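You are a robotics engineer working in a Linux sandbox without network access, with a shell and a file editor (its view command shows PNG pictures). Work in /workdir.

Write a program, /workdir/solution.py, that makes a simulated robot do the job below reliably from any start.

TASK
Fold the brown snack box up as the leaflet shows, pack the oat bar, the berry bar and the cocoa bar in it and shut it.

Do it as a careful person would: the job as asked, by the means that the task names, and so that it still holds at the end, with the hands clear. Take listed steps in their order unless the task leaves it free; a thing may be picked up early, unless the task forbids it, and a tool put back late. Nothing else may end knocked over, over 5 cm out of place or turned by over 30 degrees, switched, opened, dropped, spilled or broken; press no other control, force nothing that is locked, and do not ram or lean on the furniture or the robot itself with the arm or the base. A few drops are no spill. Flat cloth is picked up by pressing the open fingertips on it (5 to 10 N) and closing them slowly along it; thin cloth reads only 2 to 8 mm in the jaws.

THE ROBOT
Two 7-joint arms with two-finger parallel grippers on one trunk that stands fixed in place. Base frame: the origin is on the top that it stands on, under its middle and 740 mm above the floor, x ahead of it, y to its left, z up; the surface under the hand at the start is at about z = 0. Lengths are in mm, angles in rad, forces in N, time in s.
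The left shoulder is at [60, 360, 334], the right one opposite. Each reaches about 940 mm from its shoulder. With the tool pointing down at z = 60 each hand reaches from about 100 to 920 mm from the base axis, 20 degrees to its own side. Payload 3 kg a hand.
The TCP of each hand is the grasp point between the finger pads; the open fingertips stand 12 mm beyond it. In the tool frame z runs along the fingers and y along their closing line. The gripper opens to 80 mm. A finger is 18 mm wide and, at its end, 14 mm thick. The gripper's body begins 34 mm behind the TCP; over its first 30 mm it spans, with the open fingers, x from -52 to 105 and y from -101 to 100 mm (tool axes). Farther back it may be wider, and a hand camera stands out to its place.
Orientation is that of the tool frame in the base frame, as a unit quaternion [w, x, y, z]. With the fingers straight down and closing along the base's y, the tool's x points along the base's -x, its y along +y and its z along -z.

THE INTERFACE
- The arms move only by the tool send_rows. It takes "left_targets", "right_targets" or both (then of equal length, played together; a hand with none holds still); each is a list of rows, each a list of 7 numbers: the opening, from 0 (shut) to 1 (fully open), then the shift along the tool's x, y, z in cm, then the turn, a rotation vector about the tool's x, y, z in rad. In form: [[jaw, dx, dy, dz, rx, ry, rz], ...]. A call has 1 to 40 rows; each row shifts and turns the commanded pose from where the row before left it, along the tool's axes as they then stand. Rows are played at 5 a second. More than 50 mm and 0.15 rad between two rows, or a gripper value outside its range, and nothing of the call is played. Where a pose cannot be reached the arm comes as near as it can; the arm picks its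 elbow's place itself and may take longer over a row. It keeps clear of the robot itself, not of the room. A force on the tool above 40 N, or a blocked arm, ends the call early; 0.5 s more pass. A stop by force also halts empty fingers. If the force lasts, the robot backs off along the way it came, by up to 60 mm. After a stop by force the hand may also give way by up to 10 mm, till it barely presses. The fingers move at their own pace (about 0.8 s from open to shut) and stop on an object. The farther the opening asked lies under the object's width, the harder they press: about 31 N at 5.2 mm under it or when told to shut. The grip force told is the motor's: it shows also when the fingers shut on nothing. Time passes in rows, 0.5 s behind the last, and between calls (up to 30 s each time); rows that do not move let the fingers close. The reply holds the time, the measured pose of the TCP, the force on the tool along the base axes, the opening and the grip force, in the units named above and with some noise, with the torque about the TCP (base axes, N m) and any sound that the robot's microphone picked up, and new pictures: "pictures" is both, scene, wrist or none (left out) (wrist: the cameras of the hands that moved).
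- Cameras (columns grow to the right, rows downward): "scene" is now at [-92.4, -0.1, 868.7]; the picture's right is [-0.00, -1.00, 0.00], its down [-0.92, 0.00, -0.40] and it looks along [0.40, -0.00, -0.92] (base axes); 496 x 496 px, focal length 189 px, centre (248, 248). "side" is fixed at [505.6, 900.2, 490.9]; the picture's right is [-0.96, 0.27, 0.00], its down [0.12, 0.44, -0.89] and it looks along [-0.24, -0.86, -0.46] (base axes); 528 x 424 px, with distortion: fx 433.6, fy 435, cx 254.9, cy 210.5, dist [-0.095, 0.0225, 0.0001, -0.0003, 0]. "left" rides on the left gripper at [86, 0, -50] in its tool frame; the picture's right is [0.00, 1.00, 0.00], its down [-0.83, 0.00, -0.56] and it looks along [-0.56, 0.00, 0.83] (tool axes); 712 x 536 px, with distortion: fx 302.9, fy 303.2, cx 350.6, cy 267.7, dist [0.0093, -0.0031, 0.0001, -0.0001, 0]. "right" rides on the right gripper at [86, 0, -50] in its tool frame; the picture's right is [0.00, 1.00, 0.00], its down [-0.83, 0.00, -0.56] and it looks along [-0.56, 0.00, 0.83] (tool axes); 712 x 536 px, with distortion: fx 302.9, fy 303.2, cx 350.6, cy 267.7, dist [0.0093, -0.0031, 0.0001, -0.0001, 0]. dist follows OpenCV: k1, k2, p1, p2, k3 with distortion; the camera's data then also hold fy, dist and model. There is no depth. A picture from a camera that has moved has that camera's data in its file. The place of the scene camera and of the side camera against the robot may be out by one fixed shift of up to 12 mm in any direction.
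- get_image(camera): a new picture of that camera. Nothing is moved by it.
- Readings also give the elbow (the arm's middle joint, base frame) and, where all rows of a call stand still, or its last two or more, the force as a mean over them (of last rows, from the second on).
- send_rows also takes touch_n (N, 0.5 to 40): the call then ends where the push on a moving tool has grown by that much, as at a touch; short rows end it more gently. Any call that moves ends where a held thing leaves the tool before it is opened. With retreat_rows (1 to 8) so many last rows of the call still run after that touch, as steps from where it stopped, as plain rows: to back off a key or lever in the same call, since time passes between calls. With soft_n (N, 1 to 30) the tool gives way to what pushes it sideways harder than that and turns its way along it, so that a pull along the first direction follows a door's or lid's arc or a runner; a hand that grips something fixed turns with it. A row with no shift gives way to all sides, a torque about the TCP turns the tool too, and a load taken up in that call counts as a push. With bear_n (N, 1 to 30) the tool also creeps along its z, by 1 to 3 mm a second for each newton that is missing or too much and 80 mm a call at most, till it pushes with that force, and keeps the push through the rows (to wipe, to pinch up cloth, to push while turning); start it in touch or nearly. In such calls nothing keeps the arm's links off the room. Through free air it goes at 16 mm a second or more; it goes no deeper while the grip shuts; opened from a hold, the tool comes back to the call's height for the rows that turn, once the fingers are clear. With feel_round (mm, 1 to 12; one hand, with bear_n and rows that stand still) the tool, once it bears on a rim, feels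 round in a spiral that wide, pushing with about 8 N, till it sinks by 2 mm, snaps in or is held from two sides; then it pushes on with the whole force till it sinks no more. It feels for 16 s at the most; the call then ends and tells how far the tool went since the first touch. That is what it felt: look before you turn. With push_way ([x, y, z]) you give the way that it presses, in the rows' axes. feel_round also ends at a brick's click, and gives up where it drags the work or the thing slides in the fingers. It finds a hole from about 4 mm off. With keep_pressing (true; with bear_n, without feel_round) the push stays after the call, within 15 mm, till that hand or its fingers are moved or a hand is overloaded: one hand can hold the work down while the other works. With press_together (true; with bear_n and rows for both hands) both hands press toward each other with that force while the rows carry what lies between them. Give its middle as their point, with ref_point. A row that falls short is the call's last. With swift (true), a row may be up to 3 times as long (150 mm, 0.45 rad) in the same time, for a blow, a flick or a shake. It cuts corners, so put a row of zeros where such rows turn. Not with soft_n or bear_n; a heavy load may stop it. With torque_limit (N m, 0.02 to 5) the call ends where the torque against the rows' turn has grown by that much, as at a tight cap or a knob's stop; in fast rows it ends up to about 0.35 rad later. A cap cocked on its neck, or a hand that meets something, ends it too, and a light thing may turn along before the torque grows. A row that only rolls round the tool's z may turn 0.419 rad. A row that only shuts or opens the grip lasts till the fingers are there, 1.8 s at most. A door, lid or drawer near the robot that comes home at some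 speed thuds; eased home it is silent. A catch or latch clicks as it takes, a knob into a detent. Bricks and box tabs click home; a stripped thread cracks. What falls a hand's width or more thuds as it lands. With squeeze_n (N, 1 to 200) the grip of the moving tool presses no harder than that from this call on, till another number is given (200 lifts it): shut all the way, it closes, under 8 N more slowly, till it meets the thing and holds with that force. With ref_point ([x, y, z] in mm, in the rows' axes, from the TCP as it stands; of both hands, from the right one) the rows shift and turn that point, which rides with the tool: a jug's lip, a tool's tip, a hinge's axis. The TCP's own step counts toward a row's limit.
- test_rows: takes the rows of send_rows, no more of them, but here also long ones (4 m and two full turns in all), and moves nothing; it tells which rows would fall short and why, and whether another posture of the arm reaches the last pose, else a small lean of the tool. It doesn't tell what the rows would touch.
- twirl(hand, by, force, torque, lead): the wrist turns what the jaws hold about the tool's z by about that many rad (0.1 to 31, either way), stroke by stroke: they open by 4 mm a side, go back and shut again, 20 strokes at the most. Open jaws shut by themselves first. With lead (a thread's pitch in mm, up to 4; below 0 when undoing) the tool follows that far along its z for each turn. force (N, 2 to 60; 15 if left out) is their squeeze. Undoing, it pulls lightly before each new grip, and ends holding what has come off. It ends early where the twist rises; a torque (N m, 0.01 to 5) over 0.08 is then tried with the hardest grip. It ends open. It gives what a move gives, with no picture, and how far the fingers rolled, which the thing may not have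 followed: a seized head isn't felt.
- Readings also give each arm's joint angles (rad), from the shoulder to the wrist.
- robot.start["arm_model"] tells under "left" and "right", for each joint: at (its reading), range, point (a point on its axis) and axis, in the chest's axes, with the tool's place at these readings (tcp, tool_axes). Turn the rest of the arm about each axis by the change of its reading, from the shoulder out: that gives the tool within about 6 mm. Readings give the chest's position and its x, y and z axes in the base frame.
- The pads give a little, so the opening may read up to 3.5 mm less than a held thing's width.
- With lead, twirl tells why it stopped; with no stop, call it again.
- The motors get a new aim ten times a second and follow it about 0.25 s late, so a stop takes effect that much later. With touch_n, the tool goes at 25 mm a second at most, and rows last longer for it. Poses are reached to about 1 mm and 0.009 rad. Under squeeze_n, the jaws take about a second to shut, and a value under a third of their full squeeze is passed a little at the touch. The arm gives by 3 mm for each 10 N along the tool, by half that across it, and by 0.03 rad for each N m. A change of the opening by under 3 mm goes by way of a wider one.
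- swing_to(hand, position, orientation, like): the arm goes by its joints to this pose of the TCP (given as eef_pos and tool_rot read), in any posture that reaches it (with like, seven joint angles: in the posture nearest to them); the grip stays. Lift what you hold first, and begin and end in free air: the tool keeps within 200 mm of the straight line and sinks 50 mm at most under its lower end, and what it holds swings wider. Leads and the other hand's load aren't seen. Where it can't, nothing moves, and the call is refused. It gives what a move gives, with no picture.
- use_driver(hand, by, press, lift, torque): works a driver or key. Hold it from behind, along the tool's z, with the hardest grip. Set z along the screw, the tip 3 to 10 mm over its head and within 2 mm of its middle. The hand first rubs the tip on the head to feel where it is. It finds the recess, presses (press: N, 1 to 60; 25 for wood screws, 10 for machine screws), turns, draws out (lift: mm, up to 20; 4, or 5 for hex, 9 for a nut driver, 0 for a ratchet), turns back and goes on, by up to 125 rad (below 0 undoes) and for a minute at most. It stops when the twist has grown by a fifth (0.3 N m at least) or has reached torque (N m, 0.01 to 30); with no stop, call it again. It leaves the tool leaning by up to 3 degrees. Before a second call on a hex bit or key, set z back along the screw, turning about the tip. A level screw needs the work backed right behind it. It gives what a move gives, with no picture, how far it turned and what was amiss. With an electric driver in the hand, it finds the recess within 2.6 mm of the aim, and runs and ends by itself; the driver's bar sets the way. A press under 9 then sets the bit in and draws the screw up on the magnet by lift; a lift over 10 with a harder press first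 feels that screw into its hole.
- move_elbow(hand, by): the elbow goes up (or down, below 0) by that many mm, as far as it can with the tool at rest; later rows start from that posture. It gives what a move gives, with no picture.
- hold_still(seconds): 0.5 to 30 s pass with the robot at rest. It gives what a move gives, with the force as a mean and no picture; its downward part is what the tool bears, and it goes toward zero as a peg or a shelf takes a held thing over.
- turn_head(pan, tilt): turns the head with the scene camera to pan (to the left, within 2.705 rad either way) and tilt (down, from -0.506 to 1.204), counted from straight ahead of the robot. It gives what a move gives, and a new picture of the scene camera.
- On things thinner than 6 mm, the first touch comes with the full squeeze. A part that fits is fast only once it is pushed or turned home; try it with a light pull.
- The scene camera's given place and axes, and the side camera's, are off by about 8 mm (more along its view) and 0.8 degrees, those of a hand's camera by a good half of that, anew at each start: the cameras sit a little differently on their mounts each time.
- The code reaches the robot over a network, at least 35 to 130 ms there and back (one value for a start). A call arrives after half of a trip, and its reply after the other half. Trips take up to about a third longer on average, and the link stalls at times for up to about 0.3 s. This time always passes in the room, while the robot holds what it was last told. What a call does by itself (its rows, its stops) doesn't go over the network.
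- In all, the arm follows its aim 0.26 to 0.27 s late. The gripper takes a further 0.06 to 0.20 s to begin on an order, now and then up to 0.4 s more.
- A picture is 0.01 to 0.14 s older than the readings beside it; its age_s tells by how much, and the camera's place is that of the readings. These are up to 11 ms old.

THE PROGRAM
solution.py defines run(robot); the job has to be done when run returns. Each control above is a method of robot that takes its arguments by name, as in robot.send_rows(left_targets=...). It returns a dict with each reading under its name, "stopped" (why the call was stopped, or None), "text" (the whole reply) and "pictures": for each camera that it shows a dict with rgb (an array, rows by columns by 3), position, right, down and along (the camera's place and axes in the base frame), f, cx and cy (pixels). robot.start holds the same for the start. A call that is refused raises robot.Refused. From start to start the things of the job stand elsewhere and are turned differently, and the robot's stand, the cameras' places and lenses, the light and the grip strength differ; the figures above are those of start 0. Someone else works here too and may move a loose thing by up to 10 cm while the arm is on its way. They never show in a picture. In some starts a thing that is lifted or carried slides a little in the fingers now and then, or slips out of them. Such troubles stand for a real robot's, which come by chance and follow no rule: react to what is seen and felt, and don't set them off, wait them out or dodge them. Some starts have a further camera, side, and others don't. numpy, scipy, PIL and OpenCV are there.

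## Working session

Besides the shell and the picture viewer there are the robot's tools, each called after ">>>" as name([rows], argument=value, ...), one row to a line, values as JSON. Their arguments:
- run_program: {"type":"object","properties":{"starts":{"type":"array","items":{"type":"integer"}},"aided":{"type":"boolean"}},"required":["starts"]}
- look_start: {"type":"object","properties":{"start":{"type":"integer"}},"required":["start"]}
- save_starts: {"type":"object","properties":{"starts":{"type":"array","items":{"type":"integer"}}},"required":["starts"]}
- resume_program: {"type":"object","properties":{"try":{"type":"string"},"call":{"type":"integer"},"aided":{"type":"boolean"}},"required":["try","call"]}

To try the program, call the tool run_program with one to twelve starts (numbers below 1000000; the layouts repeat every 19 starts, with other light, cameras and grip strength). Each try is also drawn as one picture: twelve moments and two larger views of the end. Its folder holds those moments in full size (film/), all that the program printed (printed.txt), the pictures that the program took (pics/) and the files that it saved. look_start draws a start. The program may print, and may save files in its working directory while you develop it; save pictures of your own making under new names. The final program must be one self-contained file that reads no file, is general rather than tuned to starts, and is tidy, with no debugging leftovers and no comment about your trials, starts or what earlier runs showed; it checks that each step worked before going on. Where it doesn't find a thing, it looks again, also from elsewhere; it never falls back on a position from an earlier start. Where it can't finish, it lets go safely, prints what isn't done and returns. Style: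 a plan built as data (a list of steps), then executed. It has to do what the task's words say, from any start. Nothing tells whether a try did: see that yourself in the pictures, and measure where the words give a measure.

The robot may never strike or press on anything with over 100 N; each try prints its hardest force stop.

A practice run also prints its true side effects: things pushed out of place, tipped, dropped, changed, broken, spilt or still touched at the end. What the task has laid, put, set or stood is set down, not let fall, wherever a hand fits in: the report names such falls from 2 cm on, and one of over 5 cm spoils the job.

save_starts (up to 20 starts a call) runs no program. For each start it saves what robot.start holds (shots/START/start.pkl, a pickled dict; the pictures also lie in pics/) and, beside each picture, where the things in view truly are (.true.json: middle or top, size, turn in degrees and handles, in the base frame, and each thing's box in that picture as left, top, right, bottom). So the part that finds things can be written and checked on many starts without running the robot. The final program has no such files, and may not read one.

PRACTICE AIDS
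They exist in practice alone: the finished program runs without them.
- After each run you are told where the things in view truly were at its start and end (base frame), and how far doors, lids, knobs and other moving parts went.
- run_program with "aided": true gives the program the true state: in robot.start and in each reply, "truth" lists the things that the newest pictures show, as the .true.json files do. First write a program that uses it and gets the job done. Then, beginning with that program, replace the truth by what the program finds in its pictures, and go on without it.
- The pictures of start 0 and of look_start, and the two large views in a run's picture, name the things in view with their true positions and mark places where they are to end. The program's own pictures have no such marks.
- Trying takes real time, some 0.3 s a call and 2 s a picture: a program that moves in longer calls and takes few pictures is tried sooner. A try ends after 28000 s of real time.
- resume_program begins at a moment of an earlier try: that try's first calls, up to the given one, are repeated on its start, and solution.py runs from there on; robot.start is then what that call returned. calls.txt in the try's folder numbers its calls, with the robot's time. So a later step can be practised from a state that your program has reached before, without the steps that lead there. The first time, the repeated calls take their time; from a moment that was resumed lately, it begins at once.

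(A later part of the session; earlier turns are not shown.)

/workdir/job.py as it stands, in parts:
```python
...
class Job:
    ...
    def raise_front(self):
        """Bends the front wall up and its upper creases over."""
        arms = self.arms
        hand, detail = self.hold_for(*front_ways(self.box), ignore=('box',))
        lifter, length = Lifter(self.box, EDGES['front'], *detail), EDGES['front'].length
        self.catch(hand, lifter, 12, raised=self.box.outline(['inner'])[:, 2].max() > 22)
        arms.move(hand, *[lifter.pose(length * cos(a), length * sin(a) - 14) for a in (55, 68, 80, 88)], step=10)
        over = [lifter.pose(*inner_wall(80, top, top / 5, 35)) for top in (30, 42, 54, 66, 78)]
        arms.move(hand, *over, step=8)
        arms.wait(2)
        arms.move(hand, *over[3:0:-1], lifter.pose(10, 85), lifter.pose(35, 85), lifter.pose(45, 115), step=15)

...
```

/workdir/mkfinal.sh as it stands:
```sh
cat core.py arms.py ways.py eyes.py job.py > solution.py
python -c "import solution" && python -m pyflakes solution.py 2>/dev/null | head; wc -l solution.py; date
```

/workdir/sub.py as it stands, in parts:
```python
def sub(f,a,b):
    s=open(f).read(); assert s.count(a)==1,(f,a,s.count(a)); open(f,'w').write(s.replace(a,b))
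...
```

```bash
cd /workdir; cat eyes.py; cat sub.py; cat mkdev.sh
```

```text
# ---------------------------------------------------------------- seeing

class Shape:
    """A flat convex piece with a thickness; points along its rim and the planes that bound it."""

    def __init__(self, outline, thickness, spacing=6):
        corners = np.c_[outline, np.zeros(len(outline))]
        sides = np.roll(corners, -1, 0) - corners
        counts = np.round(norm(sides) / spacing).astype(int)
        outward = np.cross(sides, Z) / norm(sides)[:, None]
        self.rim = np.vstack([corner + side * (np.arange(n)[:, None] + 0.5) / max(n, 1)
                              for corner, side, n in zip(corners, sides, counts)])
        self.outward, self.thickness = np.repeat(outward, counts, 0), thickness
        self.normals, self.levels = np.vstack([outward, Z, -Z]), np.r_[(outward * corners).sum(1), thickness, 0]


def rectangle(size):
    return symmetric([(size[0] / 2, -size[1] / 2), (size[0] / 2, size[1] / 2)])


PANEL_SHAPES = {name: Shape(panel[3], CARD) for name, panel in PANELS.items()}
SHEET = Shape(rectangle((303, 422)), 2, 10)
BAR_BODY, BAR_ENDS = Shape(rectangle((96, 34)), 16, 4), Shape(rectangle((119, 35)), 1, 4)
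BATTERY_SHAPE = Shape(rectangle(BATTERY), BATTERY[2])
# Colours as log(red/green), log(blue/green) and a seventh of log(brightness), less the same for the table.
COLOURS = {'table': vec(0, 0, 0), 'card': vec(0.26, -0.35, 0.02), 'wood': vec(0.4, -0.72, 0.02),
           'pale': vec(0.1, -0.13, 0.07), 'glare': vec(0.02, -0.02, 0.13),
           'oat': vec(0.35, -1.05, 0.02), 'berry': vec(0.6, 0.4, 0), 'cocoa': vec(0.38, -0.24, -0.05)}
GROUNDS = {'card': ['table', 'wood'], 'pale': ['table'], 'oat': ['table'], 'berry': ['table', 'card', 'cocoa'],
           'cocoa': ['table', 'card', 'berry']}
WRAPPERS = {'oat': -1, 'berry': -1}     # colours that count against any other thing
Edges = namedtuple('Edges', 'piece local across distance weight free shift contrast')


def box_pieces(box):
    return [(PANEL_SHAPES[name], R, t) for name, (R, t) in box.placements().items()]


def sheet_pieces(xy, yaw):
    R = rot(Z, yaw)
    return [(SHEET, R @ rot(Y, -60.6), np.r_[xy, 0] + R @ vec(-19.5, 0, 132))]


def size_of(name, on_edge):
    return SIZES[name][[0, 2, 1]] if on_edge else SIZES[name]


def thing_pieces(name, place, on_edge):
    R, middle = rot(Z, place.yaw) @ rot(X, 90 * on_edge), vec(*place[:3]) + Z * size_of(name, on_edge) / 2
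    shapes = [BATTERY_SHAPE] if name == 'battery' else [BAR_BODY, BAR_ENDS]
    return [(shape, R, middle - R[:, 2] * shape.thickness / 2) for shape in shapes]


def grid(*axes):
    return np.stack(np.meshgrid(*axes, indexing='ij'), -1).astype(float)


def kind_of(name):
    return 'pale' if name == 'battery' else name


def first_hit(pieces, origin, rays):
    """How far each ray gets before it meets a piece."""
    normals = np.vstack([shape.normals @ R.T for shape, R, _ in pieces])
    levels = np.hstack([shape.levels + shape.normals @ ((t - origin) @ R) for shape, R, t in pieces])
    starts = np.cumsum([0] + [len(shape.levels) for shape, _, _ in pieces[:-1]])
    slopes = np.float32(normals @ rays.T) + np.float32(1e-12)
    depths = np.float32(levels)[:, None] / slopes
    enter = np.maximum.reduceat(np.where(slopes < 0, depths, 0), starts)
    leave = np.minimum.reduceat(np.where(slopes > 0, depths, np.inf), starts)
    return np.where(enter < leave, enter, np.inf).min(0)


class View:
    """One picture, with the place of its camera and the parts of the robot that were in its way."""

    def __init__(self, eyes, camera, picture, robot):
        self.eyes, self.camera, self.picture = eyes, camera, picture
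        logs = np.log(cv2.GaussianBlur(np.float32(picture['rgb']), (0, 0), 0.7) + 4)
        self.shade = logs.mean(2)
        self.colour = np.dstack([logs[..., ::2] - logs[..., 1:2], self.shade / 7])
        self.focal, self.centre = vec(picture['f'], picture.get('fy', picture['f'])), vec(picture['cx'], picture['cy'])
        self.bend = picture.get('dist', (0, 0))[:2]
        origin, axes = self.pose()
        height, width = self.shade.shape
        rays = (np.dstack(np.meshgrid(np.arange(4, width + 4, 8), np.arange(4, height + 4, 8))) - self.centre) / self.focal
        rays = np.dstack([rays / self.distortion(rays), np.ones(rays.shape[:2])])
        centres, radii = (robot[:, :3] - origin) @ axes, robot[:, 3]
        along = rays @ centres.T / norm(rays)[..., None]
        met = (along > 0) & (norm(centres) ** 2 - along ** 2 < radii ** 2) & (norm(centres) > radii + 5)
        self.robot = np.float32(np.where(met, along - radii, 1e4).min(2))
        if camera in OTHER:
            self.robot[-len(self.robot) // 11:] = 0     # the gripper's own body
        self.colour -= eyes.table_colour(self)
        self.kinds = np.argmin([norm(self.colour - np.float32(colour)) for colour in COLOURS.values()], 0).astype(np.uint8)
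        self.signals = {}

    def pose(self):
        offset = self.eyes.offsets[self.camera]
        axes = np.array([self.picture[name] for name in ('right', 'down', 'along')]).T
        return self.picture['position'] + axes @ offset[:3], axes @ cv2.Rodrigues(np.radians(offset[3:]))[0]

    def distortion(self, flat):
        square = np.minimum(flat[..., :1] ** 2 + flat[..., 1:] ** 2, 3)
        return 1 + square * (self.bend[0] + square * self.bend[1])

    def project(self, points):
        """Pixels of the points, and whether they are in plain sight."""
        origin, axes = self.pose()
        local = (points - origin) @ axes
        flat = local[..., :2] / np.maximum(local[..., 2:], 1)
        pixels = np.float32(flat * self.distortion(flat) * self.focal + self.centre)
        inside = (local[..., 2] > 15) & (pixels > 3).all(-1) & (pixels < vec(*self.shade.shape[::-1]) - 4).all(-1)
        cells = np.where(inside[..., None], pixels / 8, 0).astype(int)
        return pixels, inside & (self.robot[cells[..., 1], cells[..., 0]] > norm(local))

    def sample(self, image, points, screens=()):
        """What the image holds at the points, and whether they are in sight past these pieces."""
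        pixels, seen = self.project(points)
        if screens and seen.any():
            rays = points[seen] - self.pose()[0]
            seen[seen] = first_hit(screens, self.pose()[0], rays) > 1
        pixels = np.where(seen[..., None], pixels + 0.5, 0).astype(int)
        return image[pixels[..., 1], pixels[..., 0]], seen

    def signal(self, kind):
        """A picture that reads 1 on things of this kind and about 0 on what they lie on."""
        if kind not in self.signals:
            ways = [(COLOURS[ground], (COLOURS[kind] - COLOURS[ground]) * (1, 1, kind != 'card')) for ground in GROUNDS[kind]]
            parts = np.min([(self.colour - start) @ way / (way @ way) for start, way in ways], 0)
            self.signals[kind] = np.float32(np.clip(parts, -0.1, 1.2))
        return self.signals[kind]

    def edges(self, pieces, signal, reach):
        """The rim points in sight, and for each the strongest edge within that many mm across it."""
        origin, _ = self.pose()
        piece = np.hstack([np.full(len(shape.rim), k) for k, (shape, _, _) in enumerate(pieces)])
        local, outward = (np.vstack([getattr(shape, part) for shape, _, _ in pieces]) for part in ('rim', 'outward'))
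        R, t, thickness = (np.array(part)[piece] for part in zip(*[(R, t, shape.thickness) for shape, R, t in pieces]))
        outward = (R @ outward[..., None])[..., 0]
        rays = rims = (R @ local[..., None])[..., 0] + t - origin
        across = np.cross(np.cross(R[:, :, 2], outward), rays)
        upper = (across * outward).sum(1) * (across * R[:, :, 2]).sum(1) > 0
        local, rays = local + (thickness * upper)[:, None] * Z, rays + (thickness * upper)[:, None] * R[:, :, 2]
        across = np.cross(np.cross(R[:, :, 2], outward), rays)
        distance = norm(rays)
        weight = norm(across) / distance
        across /= np.maximum(norm(across), 1e-6)[:, None]
        across *= np.sign((across * (outward + R[:, :, 2] * (2 * upper[:, None] - 1))).sum(1))[:, None]
        # A cut edge that is in sight but not lit from above is dark: only half of it shows the card's colour.
        dark = ((outward * rays).sum(1) < 0) & (outward[:, 2] < 0.5) & (thickness == CARD)
        inset = dark * CARD / 2 * np.abs((across * R[:, :, 2]).sum(1))
        (pixels, seen), grain = self.project(origin + rays), distance / self.focal[0]
        piece, local, rays, across, distance, weight, pixels, grain, inset = (
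            part[seen] for part in (piece, local, rays, across, distance, weight, pixels, grain, inset))
        beyond = np.min([first_hit(pieces, origin, (rays + across * out[:, None]) / distance[:, None])
                         for out in (0.5 + 0.5 * grain, 1.5 + 2.5 * grain)], 0)
        # An edge in front of more card tells nothing where a crease lies right behind it.
        keep, backed = beyond > distance + 6, np.isfinite(beyond)
        backed &= keep
        keep[backed] = distances(rays[backed] * (beyond / distance)[backed, None], rims).min(1) > 7
        piece, local, rays, across, distance, weight, pixels, grain, inset, free = (
            part[keep] for part in (piece, local, rays, across, distance, weight, pixels, grain, inset, np.isinf(beyond)))
        if not keep.any():
            return Edges(piece, local, across, distance, weight, free, distance, distance)
        per_mm = self.project(origin + rays + across)[0] - pixels
        shifts = np.maximum(reach, 1.5 * grain)[:, None] * np.linspace(-1, 1, 21)
        half = np.maximum(np.maximum(1.7 * grain, 0.8), reach / 10)[:, None]
        spots = [np.float32(pixels[:, None] + (shifts + s * half - inset[:, None])[..., None] * per_mm[:, None]) for s in (-1, 1)]
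        colour, shade = (np.subtract(*[cv2.remap(image, at, None, cv2.INTER_LINEAR, borderMode=cv2.BORDER_REPLICATE) for at in spots])
                         for image in (self.signal(signal), self.shade))
        contrast = np.where(free[:, None], colour / 0.5, np.abs(shade) / 0.25)
        best = np.argmax(contrast * (1 - 0.25 * np.linspace(-1, 1, 21) ** 2), 1)
        rows = np.arange(len(best))
        return Edges(piece, local, across, distance, weight * np.where(free, 1, 0.4), free, shifts[rows, best],
                     np.clip(contrast[rows, best], 0, 1))


def adjust(views, model, spread, signal, reaches, trust=None):
    """Least squares on the edges: the changes of the model's figures. The cameras give a little too."""
    eyes, count, cameras = views[0].eyes, len(spread), list(MOUNTING)
    spread = np.r_[spread, eyes.slack * np.ravel(list(MOUNTING.values()))]
    change, eyes.offsets = np.zeros(len(spread)), dict(eyes.mounts)
    for reach in reaches:
        pieces = [model(change[:count] + 0.1 * step) for step in np.eye(count + 1, count, -1)]
        R, t = (np.array([[piece[i] for piece in variant] for variant in pieces]) for i in (1, 2))
        A, b = np.diag(spread ** -2.0), -change / spread ** 2
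        for view in views:
            found = view.edges(pieces[0], signal, reach)
            points = (R[:, found.piece] @ found.local[..., None])[..., 0] + t[:, found.piece]
            (origin, axes), k = view.pose(), count + 6 * cameras.index(view.camera)
            J = np.zeros((len(found.piece), len(spread)))
            J[:, :count] = ((points[1:] - points[0]) * found.across).sum(2).T / 0.1
            J[:, k:k + 6] = -np.c_[found.across @ axes, np.radians(np.cross(points[0] - origin, found.across) @ axes)]
            noise = np.hypot(0.7, 0.7 * found.distance / view.focal[0])
            weight = (0.3 * found.weight * np.clip(2 * found.contrast - 0.5, 0, 1) / noise ** 2
                      / (1 + (found.shift / np.maximum(0.4 * reach, noise)) ** 2))
            weight *= 1 if trust is None else trust[found.piece]
            A, b = A + J.T @ (weight[:, None] * J), b + J.T @ (weight * found.shift)
        change += np.linalg.solve(A, b)
        eyes.offsets = {camera: eyes.mounts[camera] + by for camera, by in zip(cameras, change[count:].reshape(-1, 6))}
    return change[:count]


def agreement(views, pieces, signal, reach=2):
    """For each piece, how much of its rim is in sight and how much of that lies on an edge."""
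    found = [view.edges(pieces, signal, reach) for view in views]
    return [sum(np.bincount(e.piece, e.weight * e.contrast ** power, len(pieces)) for e in found) for power in (0, 1)]


def coverage(views, places, points, worth, screens=()):
    """For each place (x, y, yaw) of a thing, what the kinds of colour at these points of it are worth."""
    worth, score = np.float32([worth.get(kind, 0) for kind in COLOURS]), 0
    flat = places[:, :1] + 1j * places[:, 1:2] + np.exp(1j * np.radians(places[:, 2:])) * (points[:, 0] + 1j * points[:, 1])
    for view in views:
        kinds, seen = view.sample(view.kinds, np.dstack([flat.real, flat.imag, np.broadcast_to(points[:, 2], flat.shape)]), screens)
        score = score + (seen * worth[kinds]).sum(1)
    return score


def peaks(places, scores, count):
    """The best places that differ from each other."""
    for _ in range(count):
        best = places[np.argmax(scores)]
        yield best
        scores = np.where(norm((places - best) * (1, 1, 2)) < 50, -np.inf, scores)


def family(names):
    """Which panels are these or hang on them."""
    found = set(names)
    for name, panel in PANELS.items():
        if panel[0] in found:
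            found.add(name)
    return np.array([name in found for name in PANELS])


def settle(views, box, reaches, trust=None, loose=(), bend=True, within=12):
    """Fits the box's place, and the creases that are folded, to the edges nearby."""
    names = [name for name, (R, _) in box.placements().items() if bend and name != 'floor' and (R[2, 2] < 0.999 or name in loose)]

    def changed(by):
        return box.moved(box.xy + by[:2], box.yaw + by[2]).folded({name: box.angles[name] + d for name, d in zip(names, by[3:])})

    spread = [within, within, within / 3] + [5 if name in loose else 2 if abs(box.angles[name]) > 5 else 1 for name in names]
    return changed(adjust(views, lambda by: box_pieces(changed(by)), spread, 'card', reaches, trust))


def partly(box, angles, part):
    return box.folded({name: box.angles[name] + part * (angle - box.angles[name]) for name, angle in angles.items()})


def best_fold(views, boxes):
    def score(box):
        length, matched = agreement(views, box_pieces(box), 'card', 3.5)
        return (matched - 0.55 * length).sum() - 0.02 * sum(abs(box.angles[name] - boxes[0].angles[name]) for name in PANELS)

    return max(boxes, key=score)


SWEEPS = {'back': (-5, 96, 2), 'lid': (-5, 125, 2), 'front': (-5, 100, 4)}


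def swept(views, box, name, child=None):
    """Tries all angles for one crease; a child crease takes up the change."""
    angles = np.arange(*SWEEPS.get(name, (-55 if 'ear' in name else -5, 125, 6)))
    folds = [{name: angle, **({child: box.angles[child] + box.angles[name] - angle} if child else {})} for angle in angles]
    return best_fold(views, [box] + [box.folded(fold) for fold in folds if -6 < fold.get(child, 0) < 125])


MOUNTING = {'left': (5, 5, 6, 0.5, 0.5, 0.5), 'right': (5, 5, 6, 0.5, 0.5, 0.5), 'scene': (8, 8, 12, 0.9, 0.9, 0.9)}
LINKAGE = np.array([(0, s * y, z, r) for s in (1, -1) for y, z, r in ((8, 3, 14), (10, -10, 14), (16, -22, 13), (20, -32, 14))], float)
INSIDE = grid(np.linspace(-0.45, 0.45, 9), (-0.35, 0.35), [0.6]).reshape(-1, 3)       # of a thing, as parts of its size
TABLE_WIDTH = 1220
TABLE_SPOTS = grid(range(100, 590, 15), range(-600, 500, 15), [0]).reshape(-1, 3)


class Eyes:
    def __init__(self, arms):
        self.arms, self.table, self.table_end = arms, {}, None
        self.mounts, self.slack = dict.fromkeys(MOUNTING, np.zeros(6)), 1
        self.offsets = dict(self.mounts)

    def view(self, camera, picture):
        robot = [MAST + (0, 0, 0, 6)]
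        for hand in OTHER:
            (p, R), fingers = self.arms.pose(hand), LINKAGE.copy()
            fingers[:, 1] += np.sign(fingers[:, 1]) * self.arms.width(hand) / 2
            robot += [np.c_[self.arms.body(hand), RADIUS + 8][LINK < (HAND if hand == camera else FINGER)],
                      np.c_[p + fingers[:, :3] @ R.T, fingers[:, 3]]]
            if hand == self.arms.room.carrier:
                robot += [np.r_[p + R @ vec(x, 0, 10), 24] for x in range(-54, 55, 18)]
        return View(self, camera, picture, np.vstack(robot))

    def take(self, *cameras):
        return [self.view(camera, self.arms.robot.get_image(camera=camera)['pictures'][camera]) for camera in cameras]

    def table_colour(self, view):
        """The commonest of the bluish colours that this camera's first picture shows where the table is."""
        if view.camera not in self.table:
            colours, seen = view.sample(view.colour, TABLE_SPOTS)
            colours = colours[seen]
            alike = norm(colours[:, None] - colours[::5]) < 0.05
            bluish = colours[::5, 1] - colours[::5, 0] > np.percentile(colours[:, 1] - colours[:, 0], 95) - 0.12
            self.table[view.camera] = np.median(colours[alike[:, np.argmax(alike.sum(0) * bluish)]], 0)
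        return self.table[view.camera]

    def screens(self):
        room = self.arms.room
        return sheet_pieces(*room.easel) + box_pieces(room.box)

    def find_table(self, views):
        """The table's right end: its two ends are long straight steps in brightness or colour."""
        ys = np.arange(-950, -400, 4)
        steps = np.zeros(len(ys))
        for view, (side, end) in product(views, ((-1, 0), (1, TABLE_WIDTH))):
            points = grid(range(120, 590, 20), ys + end, [0])[:, :, 0]
            (inner, seen), (outer, also) = (view.sample(view.colour, points + side * out * Y, self.screens()) for out in (-6, 6))
            step = norm((outer - inner) * (1, 1, 7)) if side > 0 else 7 * (outer - inner)[..., 2] * (norm(outer) < 0.09)
            steps += (np.tanh(step / 0.2) * seen * also * (norm(inner) < 0.06)).sum(0)
        return ys[steps.argmax()] if steps.max() > 10 else None

    def on_table(self, points):
        return np.abs(points[..., 1] - self.table_end - TABLE_WIDTH / 2) < TABLE_WIDTH / 2 - 10

    def bare(self, views, points):
        """Which of these points are seen to be bare table, lit or in shadow."""
        found = [view.sample(view.colour, points, self.screens()) for view in views]
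        return self.on_table(points) & np.any([seen & (norm(colour * (1, 1, 0.6)) < 0.09) for colour, seen in found], 0)

    def find_leaflet(self, views):
        self.offsets = dict(self.mounts)
        _, R, t = sheet_pieces((0, 0), 0)[0]
        inside = (SHEET.rim - 11 * SHEET.outward)[::2] @ R.T + t
        outside = (SHEET.rim + 14 * SHEET.outward)[::3] @ R.T + t
        places = grid(range(250, 640, 12), range(-420, 360, 12), range(-25, 26, 5)).reshape(-1, 3)
        scene = [view for view in views if view.camera == 'scene']
        scores = (coverage(scene, places, inside, {'pale': 1, 'table': -1})
                  + coverage(scene, places, outside[outside[:, 2] < 40], {'table': 1, 'card': 1}))
        room, found = self.arms.room, []
        guesses, box = [places[np.argmax(scores)]] + ([np.r_[room.easel]] if room.easel else []), box_pieces(room.box)
        for (x, y, yaw), reaches in product(guesses, ((20, 14, 9, 6, 4), (45, 35, 28, 20, 14, 9, 6, 4))):
            by = adjust(views, lambda by: sheet_pieces((x + by[0], y + by[1]), yaw + by[2]) + box, (20, 20, 5), 'pale', reaches,
                        trust=np.arange(1 + len(box)) == 0)
            place = vec(x, y) + by[:2], yaw + by[2]
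            length, matched = agreement(views, sheet_pieces(*place) + box, 'pale', 4)
            found.append((matched[0] / max(length[0], 170), place))
        share, place = max(found, key=lambda pair: pair[0])
        return place if share > 0.45 else None

    def find_thing(self, views, name):
        """Where a bar or the battery lies."""
        kind, screens, guesses = kind_of(name), self.screens(), set()
        spots = grid(range(-20, 600, 8), self.table_end + np.arange(10, TABLE_WIDTH, 8), [0]).reshape(-1, 3)
        dense = coverage(views, spots, grid((-9, 0, 9), (-9, 0, 9), [14]).reshape(-1, 3), {**WRAPPERS, kind: 1}, screens)
        spots = spots[np.argsort(-dense)[:np.clip((dense > 1).sum(), 1, 250)]]
        places = np.array([(x, y, yaw) for x, y, _ in spots for yaw in range(0, 180, 12)])
        for on_edge in (False, True):
            length, width, height = size = size_of(name, on_edge)
            outside = np.vstack([grid(np.linspace(-0.4, 0.4, 4) * length, (-width / 2 - 16, width / 2 + 16), [height / 2]),
                                 grid((-length / 2 - 14, length / 2 + 14), (-8, 8), [height / 2])]).reshape(-1, 3)
            scores = (coverage(views, places, INSIDE * size, {**WRAPPERS, kind: 1, 'table': -1}, screens)
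                      + coverage(views, places, outside, {kind: -1}, screens))
            guesses.update(map(tuple, peaks(places, scores, 2 - on_edge)))
        return self.fit_thing(views, name, guesses)

    def fit_thing(self, views, name, guesses, rim=75, sheen=0):
        """The thing's exact place near one of the guesses (x, y, yaw), if so much of its rim is seen there.

        With sheen, washed-out colours count for that much."""
        kind, found = kind_of(name), []
        worth = {**dict.fromkeys(COLOURS, sheen), 'table': -4 * sheen, **WRAPPERS, kind: 1}
        for (x, y, yaw), on_edge in product(guesses, (False, True)):
            z = CARD * (block_gap(vec(x, y, 0)[None], 0, self.arms.room.box.blocks()) < 2)
            by = adjust(views, lambda by: thing_pieces(name, Place(x + by[0], y + by[1], z, yaw + by[2]), on_edge),
                        (15, 15, 15), kind, (16, 12, 9, 6, 4, 3, 2))
            place = Place(x + by[0], y + by[1], z, yaw + by[2])
            sights = [np.sum(agreement([view], thing_pieces(name, place, on_edge), kind, 2.5), 1) for view in views]
            shares = [matched / max(length, rim) for length, matched in sights]
            coloured = coverage(views, vec(x, y, yaw)[None] + by, INSIDE * size_of(name, on_edge), worth, self.screens())[0] / len(INSIDE)
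            if max(shares) > 0.55 and coloured > 0.35:
                found.append((sum(shares) + coloured - 0.13 * on_edge * len(views), place))
        return max(found)[1] if found else None

    def spot_box(self, views, box, expected=None):
        """Roughly where the box lies, wherever that may be."""
        def best(guesses, reaches):
            def scored(box):
                length, matched = agreement(views, box_pieces(box), 'card', reaches[-1] / 2)
                return (matched - 0.3 * length).sum(), box

            return max((scored(settle(views, guess, reaches, bend=False)) for guess in guesses), key=lambda pair: pair[0])[1]

        self.offsets = dict(self.mounts)
        turn = 88 if abs(box.angles['lid']) < 45 and not expected else 40
        places = grid(range(0, 520, 14), range(-420, 460, 14), box.yaw + np.arange(-turn, turn + 1, 8)).reshape(-1, 3)
        guesses, worth = [], {'card': 1, 'table': -1.5, 'pale': -1.5, 'glare': -1, 'wood': -1}
        for guess in [partly(box, expected, part) for part in (0, 0.35, 0.7, 1)] if expected else [box]:
            inside = np.vstack([(shape.rim - 9 * shape.outward)[2::8] @ R.T + t for shape, R, t in box_pieces(guess.moved((0, 0), 0))])
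            likely = places[np.argsort(-coverage(views, places, inside[::8], worth))[:3000]]
            guesses += [guess.moved((x, y), yaw) for x, y, yaw in peaks(likely, coverage(views, likely, inside, worth), 3)]
        near = best(guesses, (25, 18, 12))
        near = best([near.moved(near.at(0, v, 0), near.yaw) for v in range(-56, 57, 14)], (12, 9, 6))
        return box.moved(near.xy, near.yaw)

    def find_box(self, views, box, panels=(), expected=None):
        """The box where it is thought to be or, if that fits better, anywhere else."""
        share, near = self.fit_box(views, box, panels, expected, thorough=True)
        if share < 0.965:
            other, far = self.fit_box(views, self.spot_box(views, box, expected), panels, expected, thorough=True)
            if other > (share + 0.01 if share > 0.9 else 0.85):
                return far
        return near if share > 0.9 else None

    def calibrate(self, views, box):
        """Fits the cameras' mounts to their pictures of the flat blank; returns the blank if they then agree."""
        box = self.spot_box([view for view in views if view.camera != 'scene'], box)
        by = adjust(views, lambda by: box_pieces(box.moved(box.xy + by[:2], box.yaw + by[2])), (20, 20, 5), 'card',
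                    (36, 28, 22, 16, 12, 8, 5, 3, 2, 2))
        box = box.moved(box.xy + by[:2], box.yaw + by[2])
        for camera in MOUNTING:
            length, matched = agreement([view for view in views if view.camera == camera], box_pieces(box), 'card')
            if np.sum(matched) < max(60, 0.8 * np.sum(length)):
                return None
        self.mounts, self.slack = dict(self.offsets), 0.2
        return box

    def fit_box(self, views, box, panels=(), expected=None, thorough=False):
        """Fits the box close to where it is thought to be, those creases anew; gives the share of its rim that matches, and it."""
        close = [view for view in views if view.camera != 'scene'] or views
        trust = family(['back' if box.angles['floor'] else 'floor'])
        before, box, fits = box, box.folded(expected or {}), []
        for reaches, within, bonus in (((14, 9, 5, 3), 12, 1), ((4, 3), 1.5, 1.04)):
            fit = settle(views, box, reaches, trust & ~family(panels), within=within)
            fits.append((bonus * agreement(views, box_pieces(fit), 'card')[1] @ (trust & ~family(panels)), within, fit, self.offsets))
        _, within, box, self.offsets = max(fits)
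        if expected:
            parts = np.linspace(1, 0, 40) if len(expected) > 1 else [0]
            box = best_fold(close, [partly(before, expected, part).moved(box.xy, box.yaw) for part in parts])
        sweeps = [(name,) for name in panels] + [(PANELS[name][0], name) for name in panels if PANELS[name][0] in panels]
        for names in sweeps + sweeps[:len(panels)] * (len(panels) > 1):
            box = swept(close, box, *names)
        for _ in range(2):
            box = settle(views, box, (6, 4, 2.5), trust, panels, within=within / 2)
            length, matched = agreement(close, box_pieces(box), 'card')
            astray = [name for name, seen, good in zip(PANELS, length * trust, matched) if seen > 3 and good < 0.5 * seen]
            astray = [name for name in ['back'] * ('lid' in astray) + astray
                      if 'ear' in name or (thorough and name not in ('floor', 'top', 'inner'))]
            if not astray:
                break
            for name in astray:
                folds = box, swept(close, box, name)
                old, new = (agreement(close, box_pieces(fold), 'card', 3.5)[1].sum() for fold in folds)
                box = folds[int(new > old + 2)]
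        return matched @ trust / max(12, length @ trust), box
def sub(f,a,b):
    s=open(f).read(); assert s.count(a)==1,(f,a,s.count(a)); open(f,'w').write(s.replace(a,b))
def cut(f,a,b,new):
    s=open(f).read(); i=s.index(a); j=s.index(b,i); open(f,'w').write(s[:i]+new+s[j:])
EYES=eyes.py sh mk.sh <<E
def run(robot): dev_run(robot, Eyes)
E
python -c "import solution" && rm -f log.txt looks*.pkl; python -m pyflakes solution.py 2>/dev/null | head; date
```

```bash
cd /workdir; python - <<E
from sub import sub
sub('job.py',"[:, 2].max() > 22)","[:, 2].max() > 14)")
E
mkdir -p old/c11; cp core.py arms.py ways.py eyes.py job.py old/c11/; sh mkfinal.sh; cp solution.py old/c11/solution_a.py; grep -n "dbg\|truth\|open(\|pickle" solution.py
```

```text
2174 solution.py
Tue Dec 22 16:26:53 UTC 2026
```

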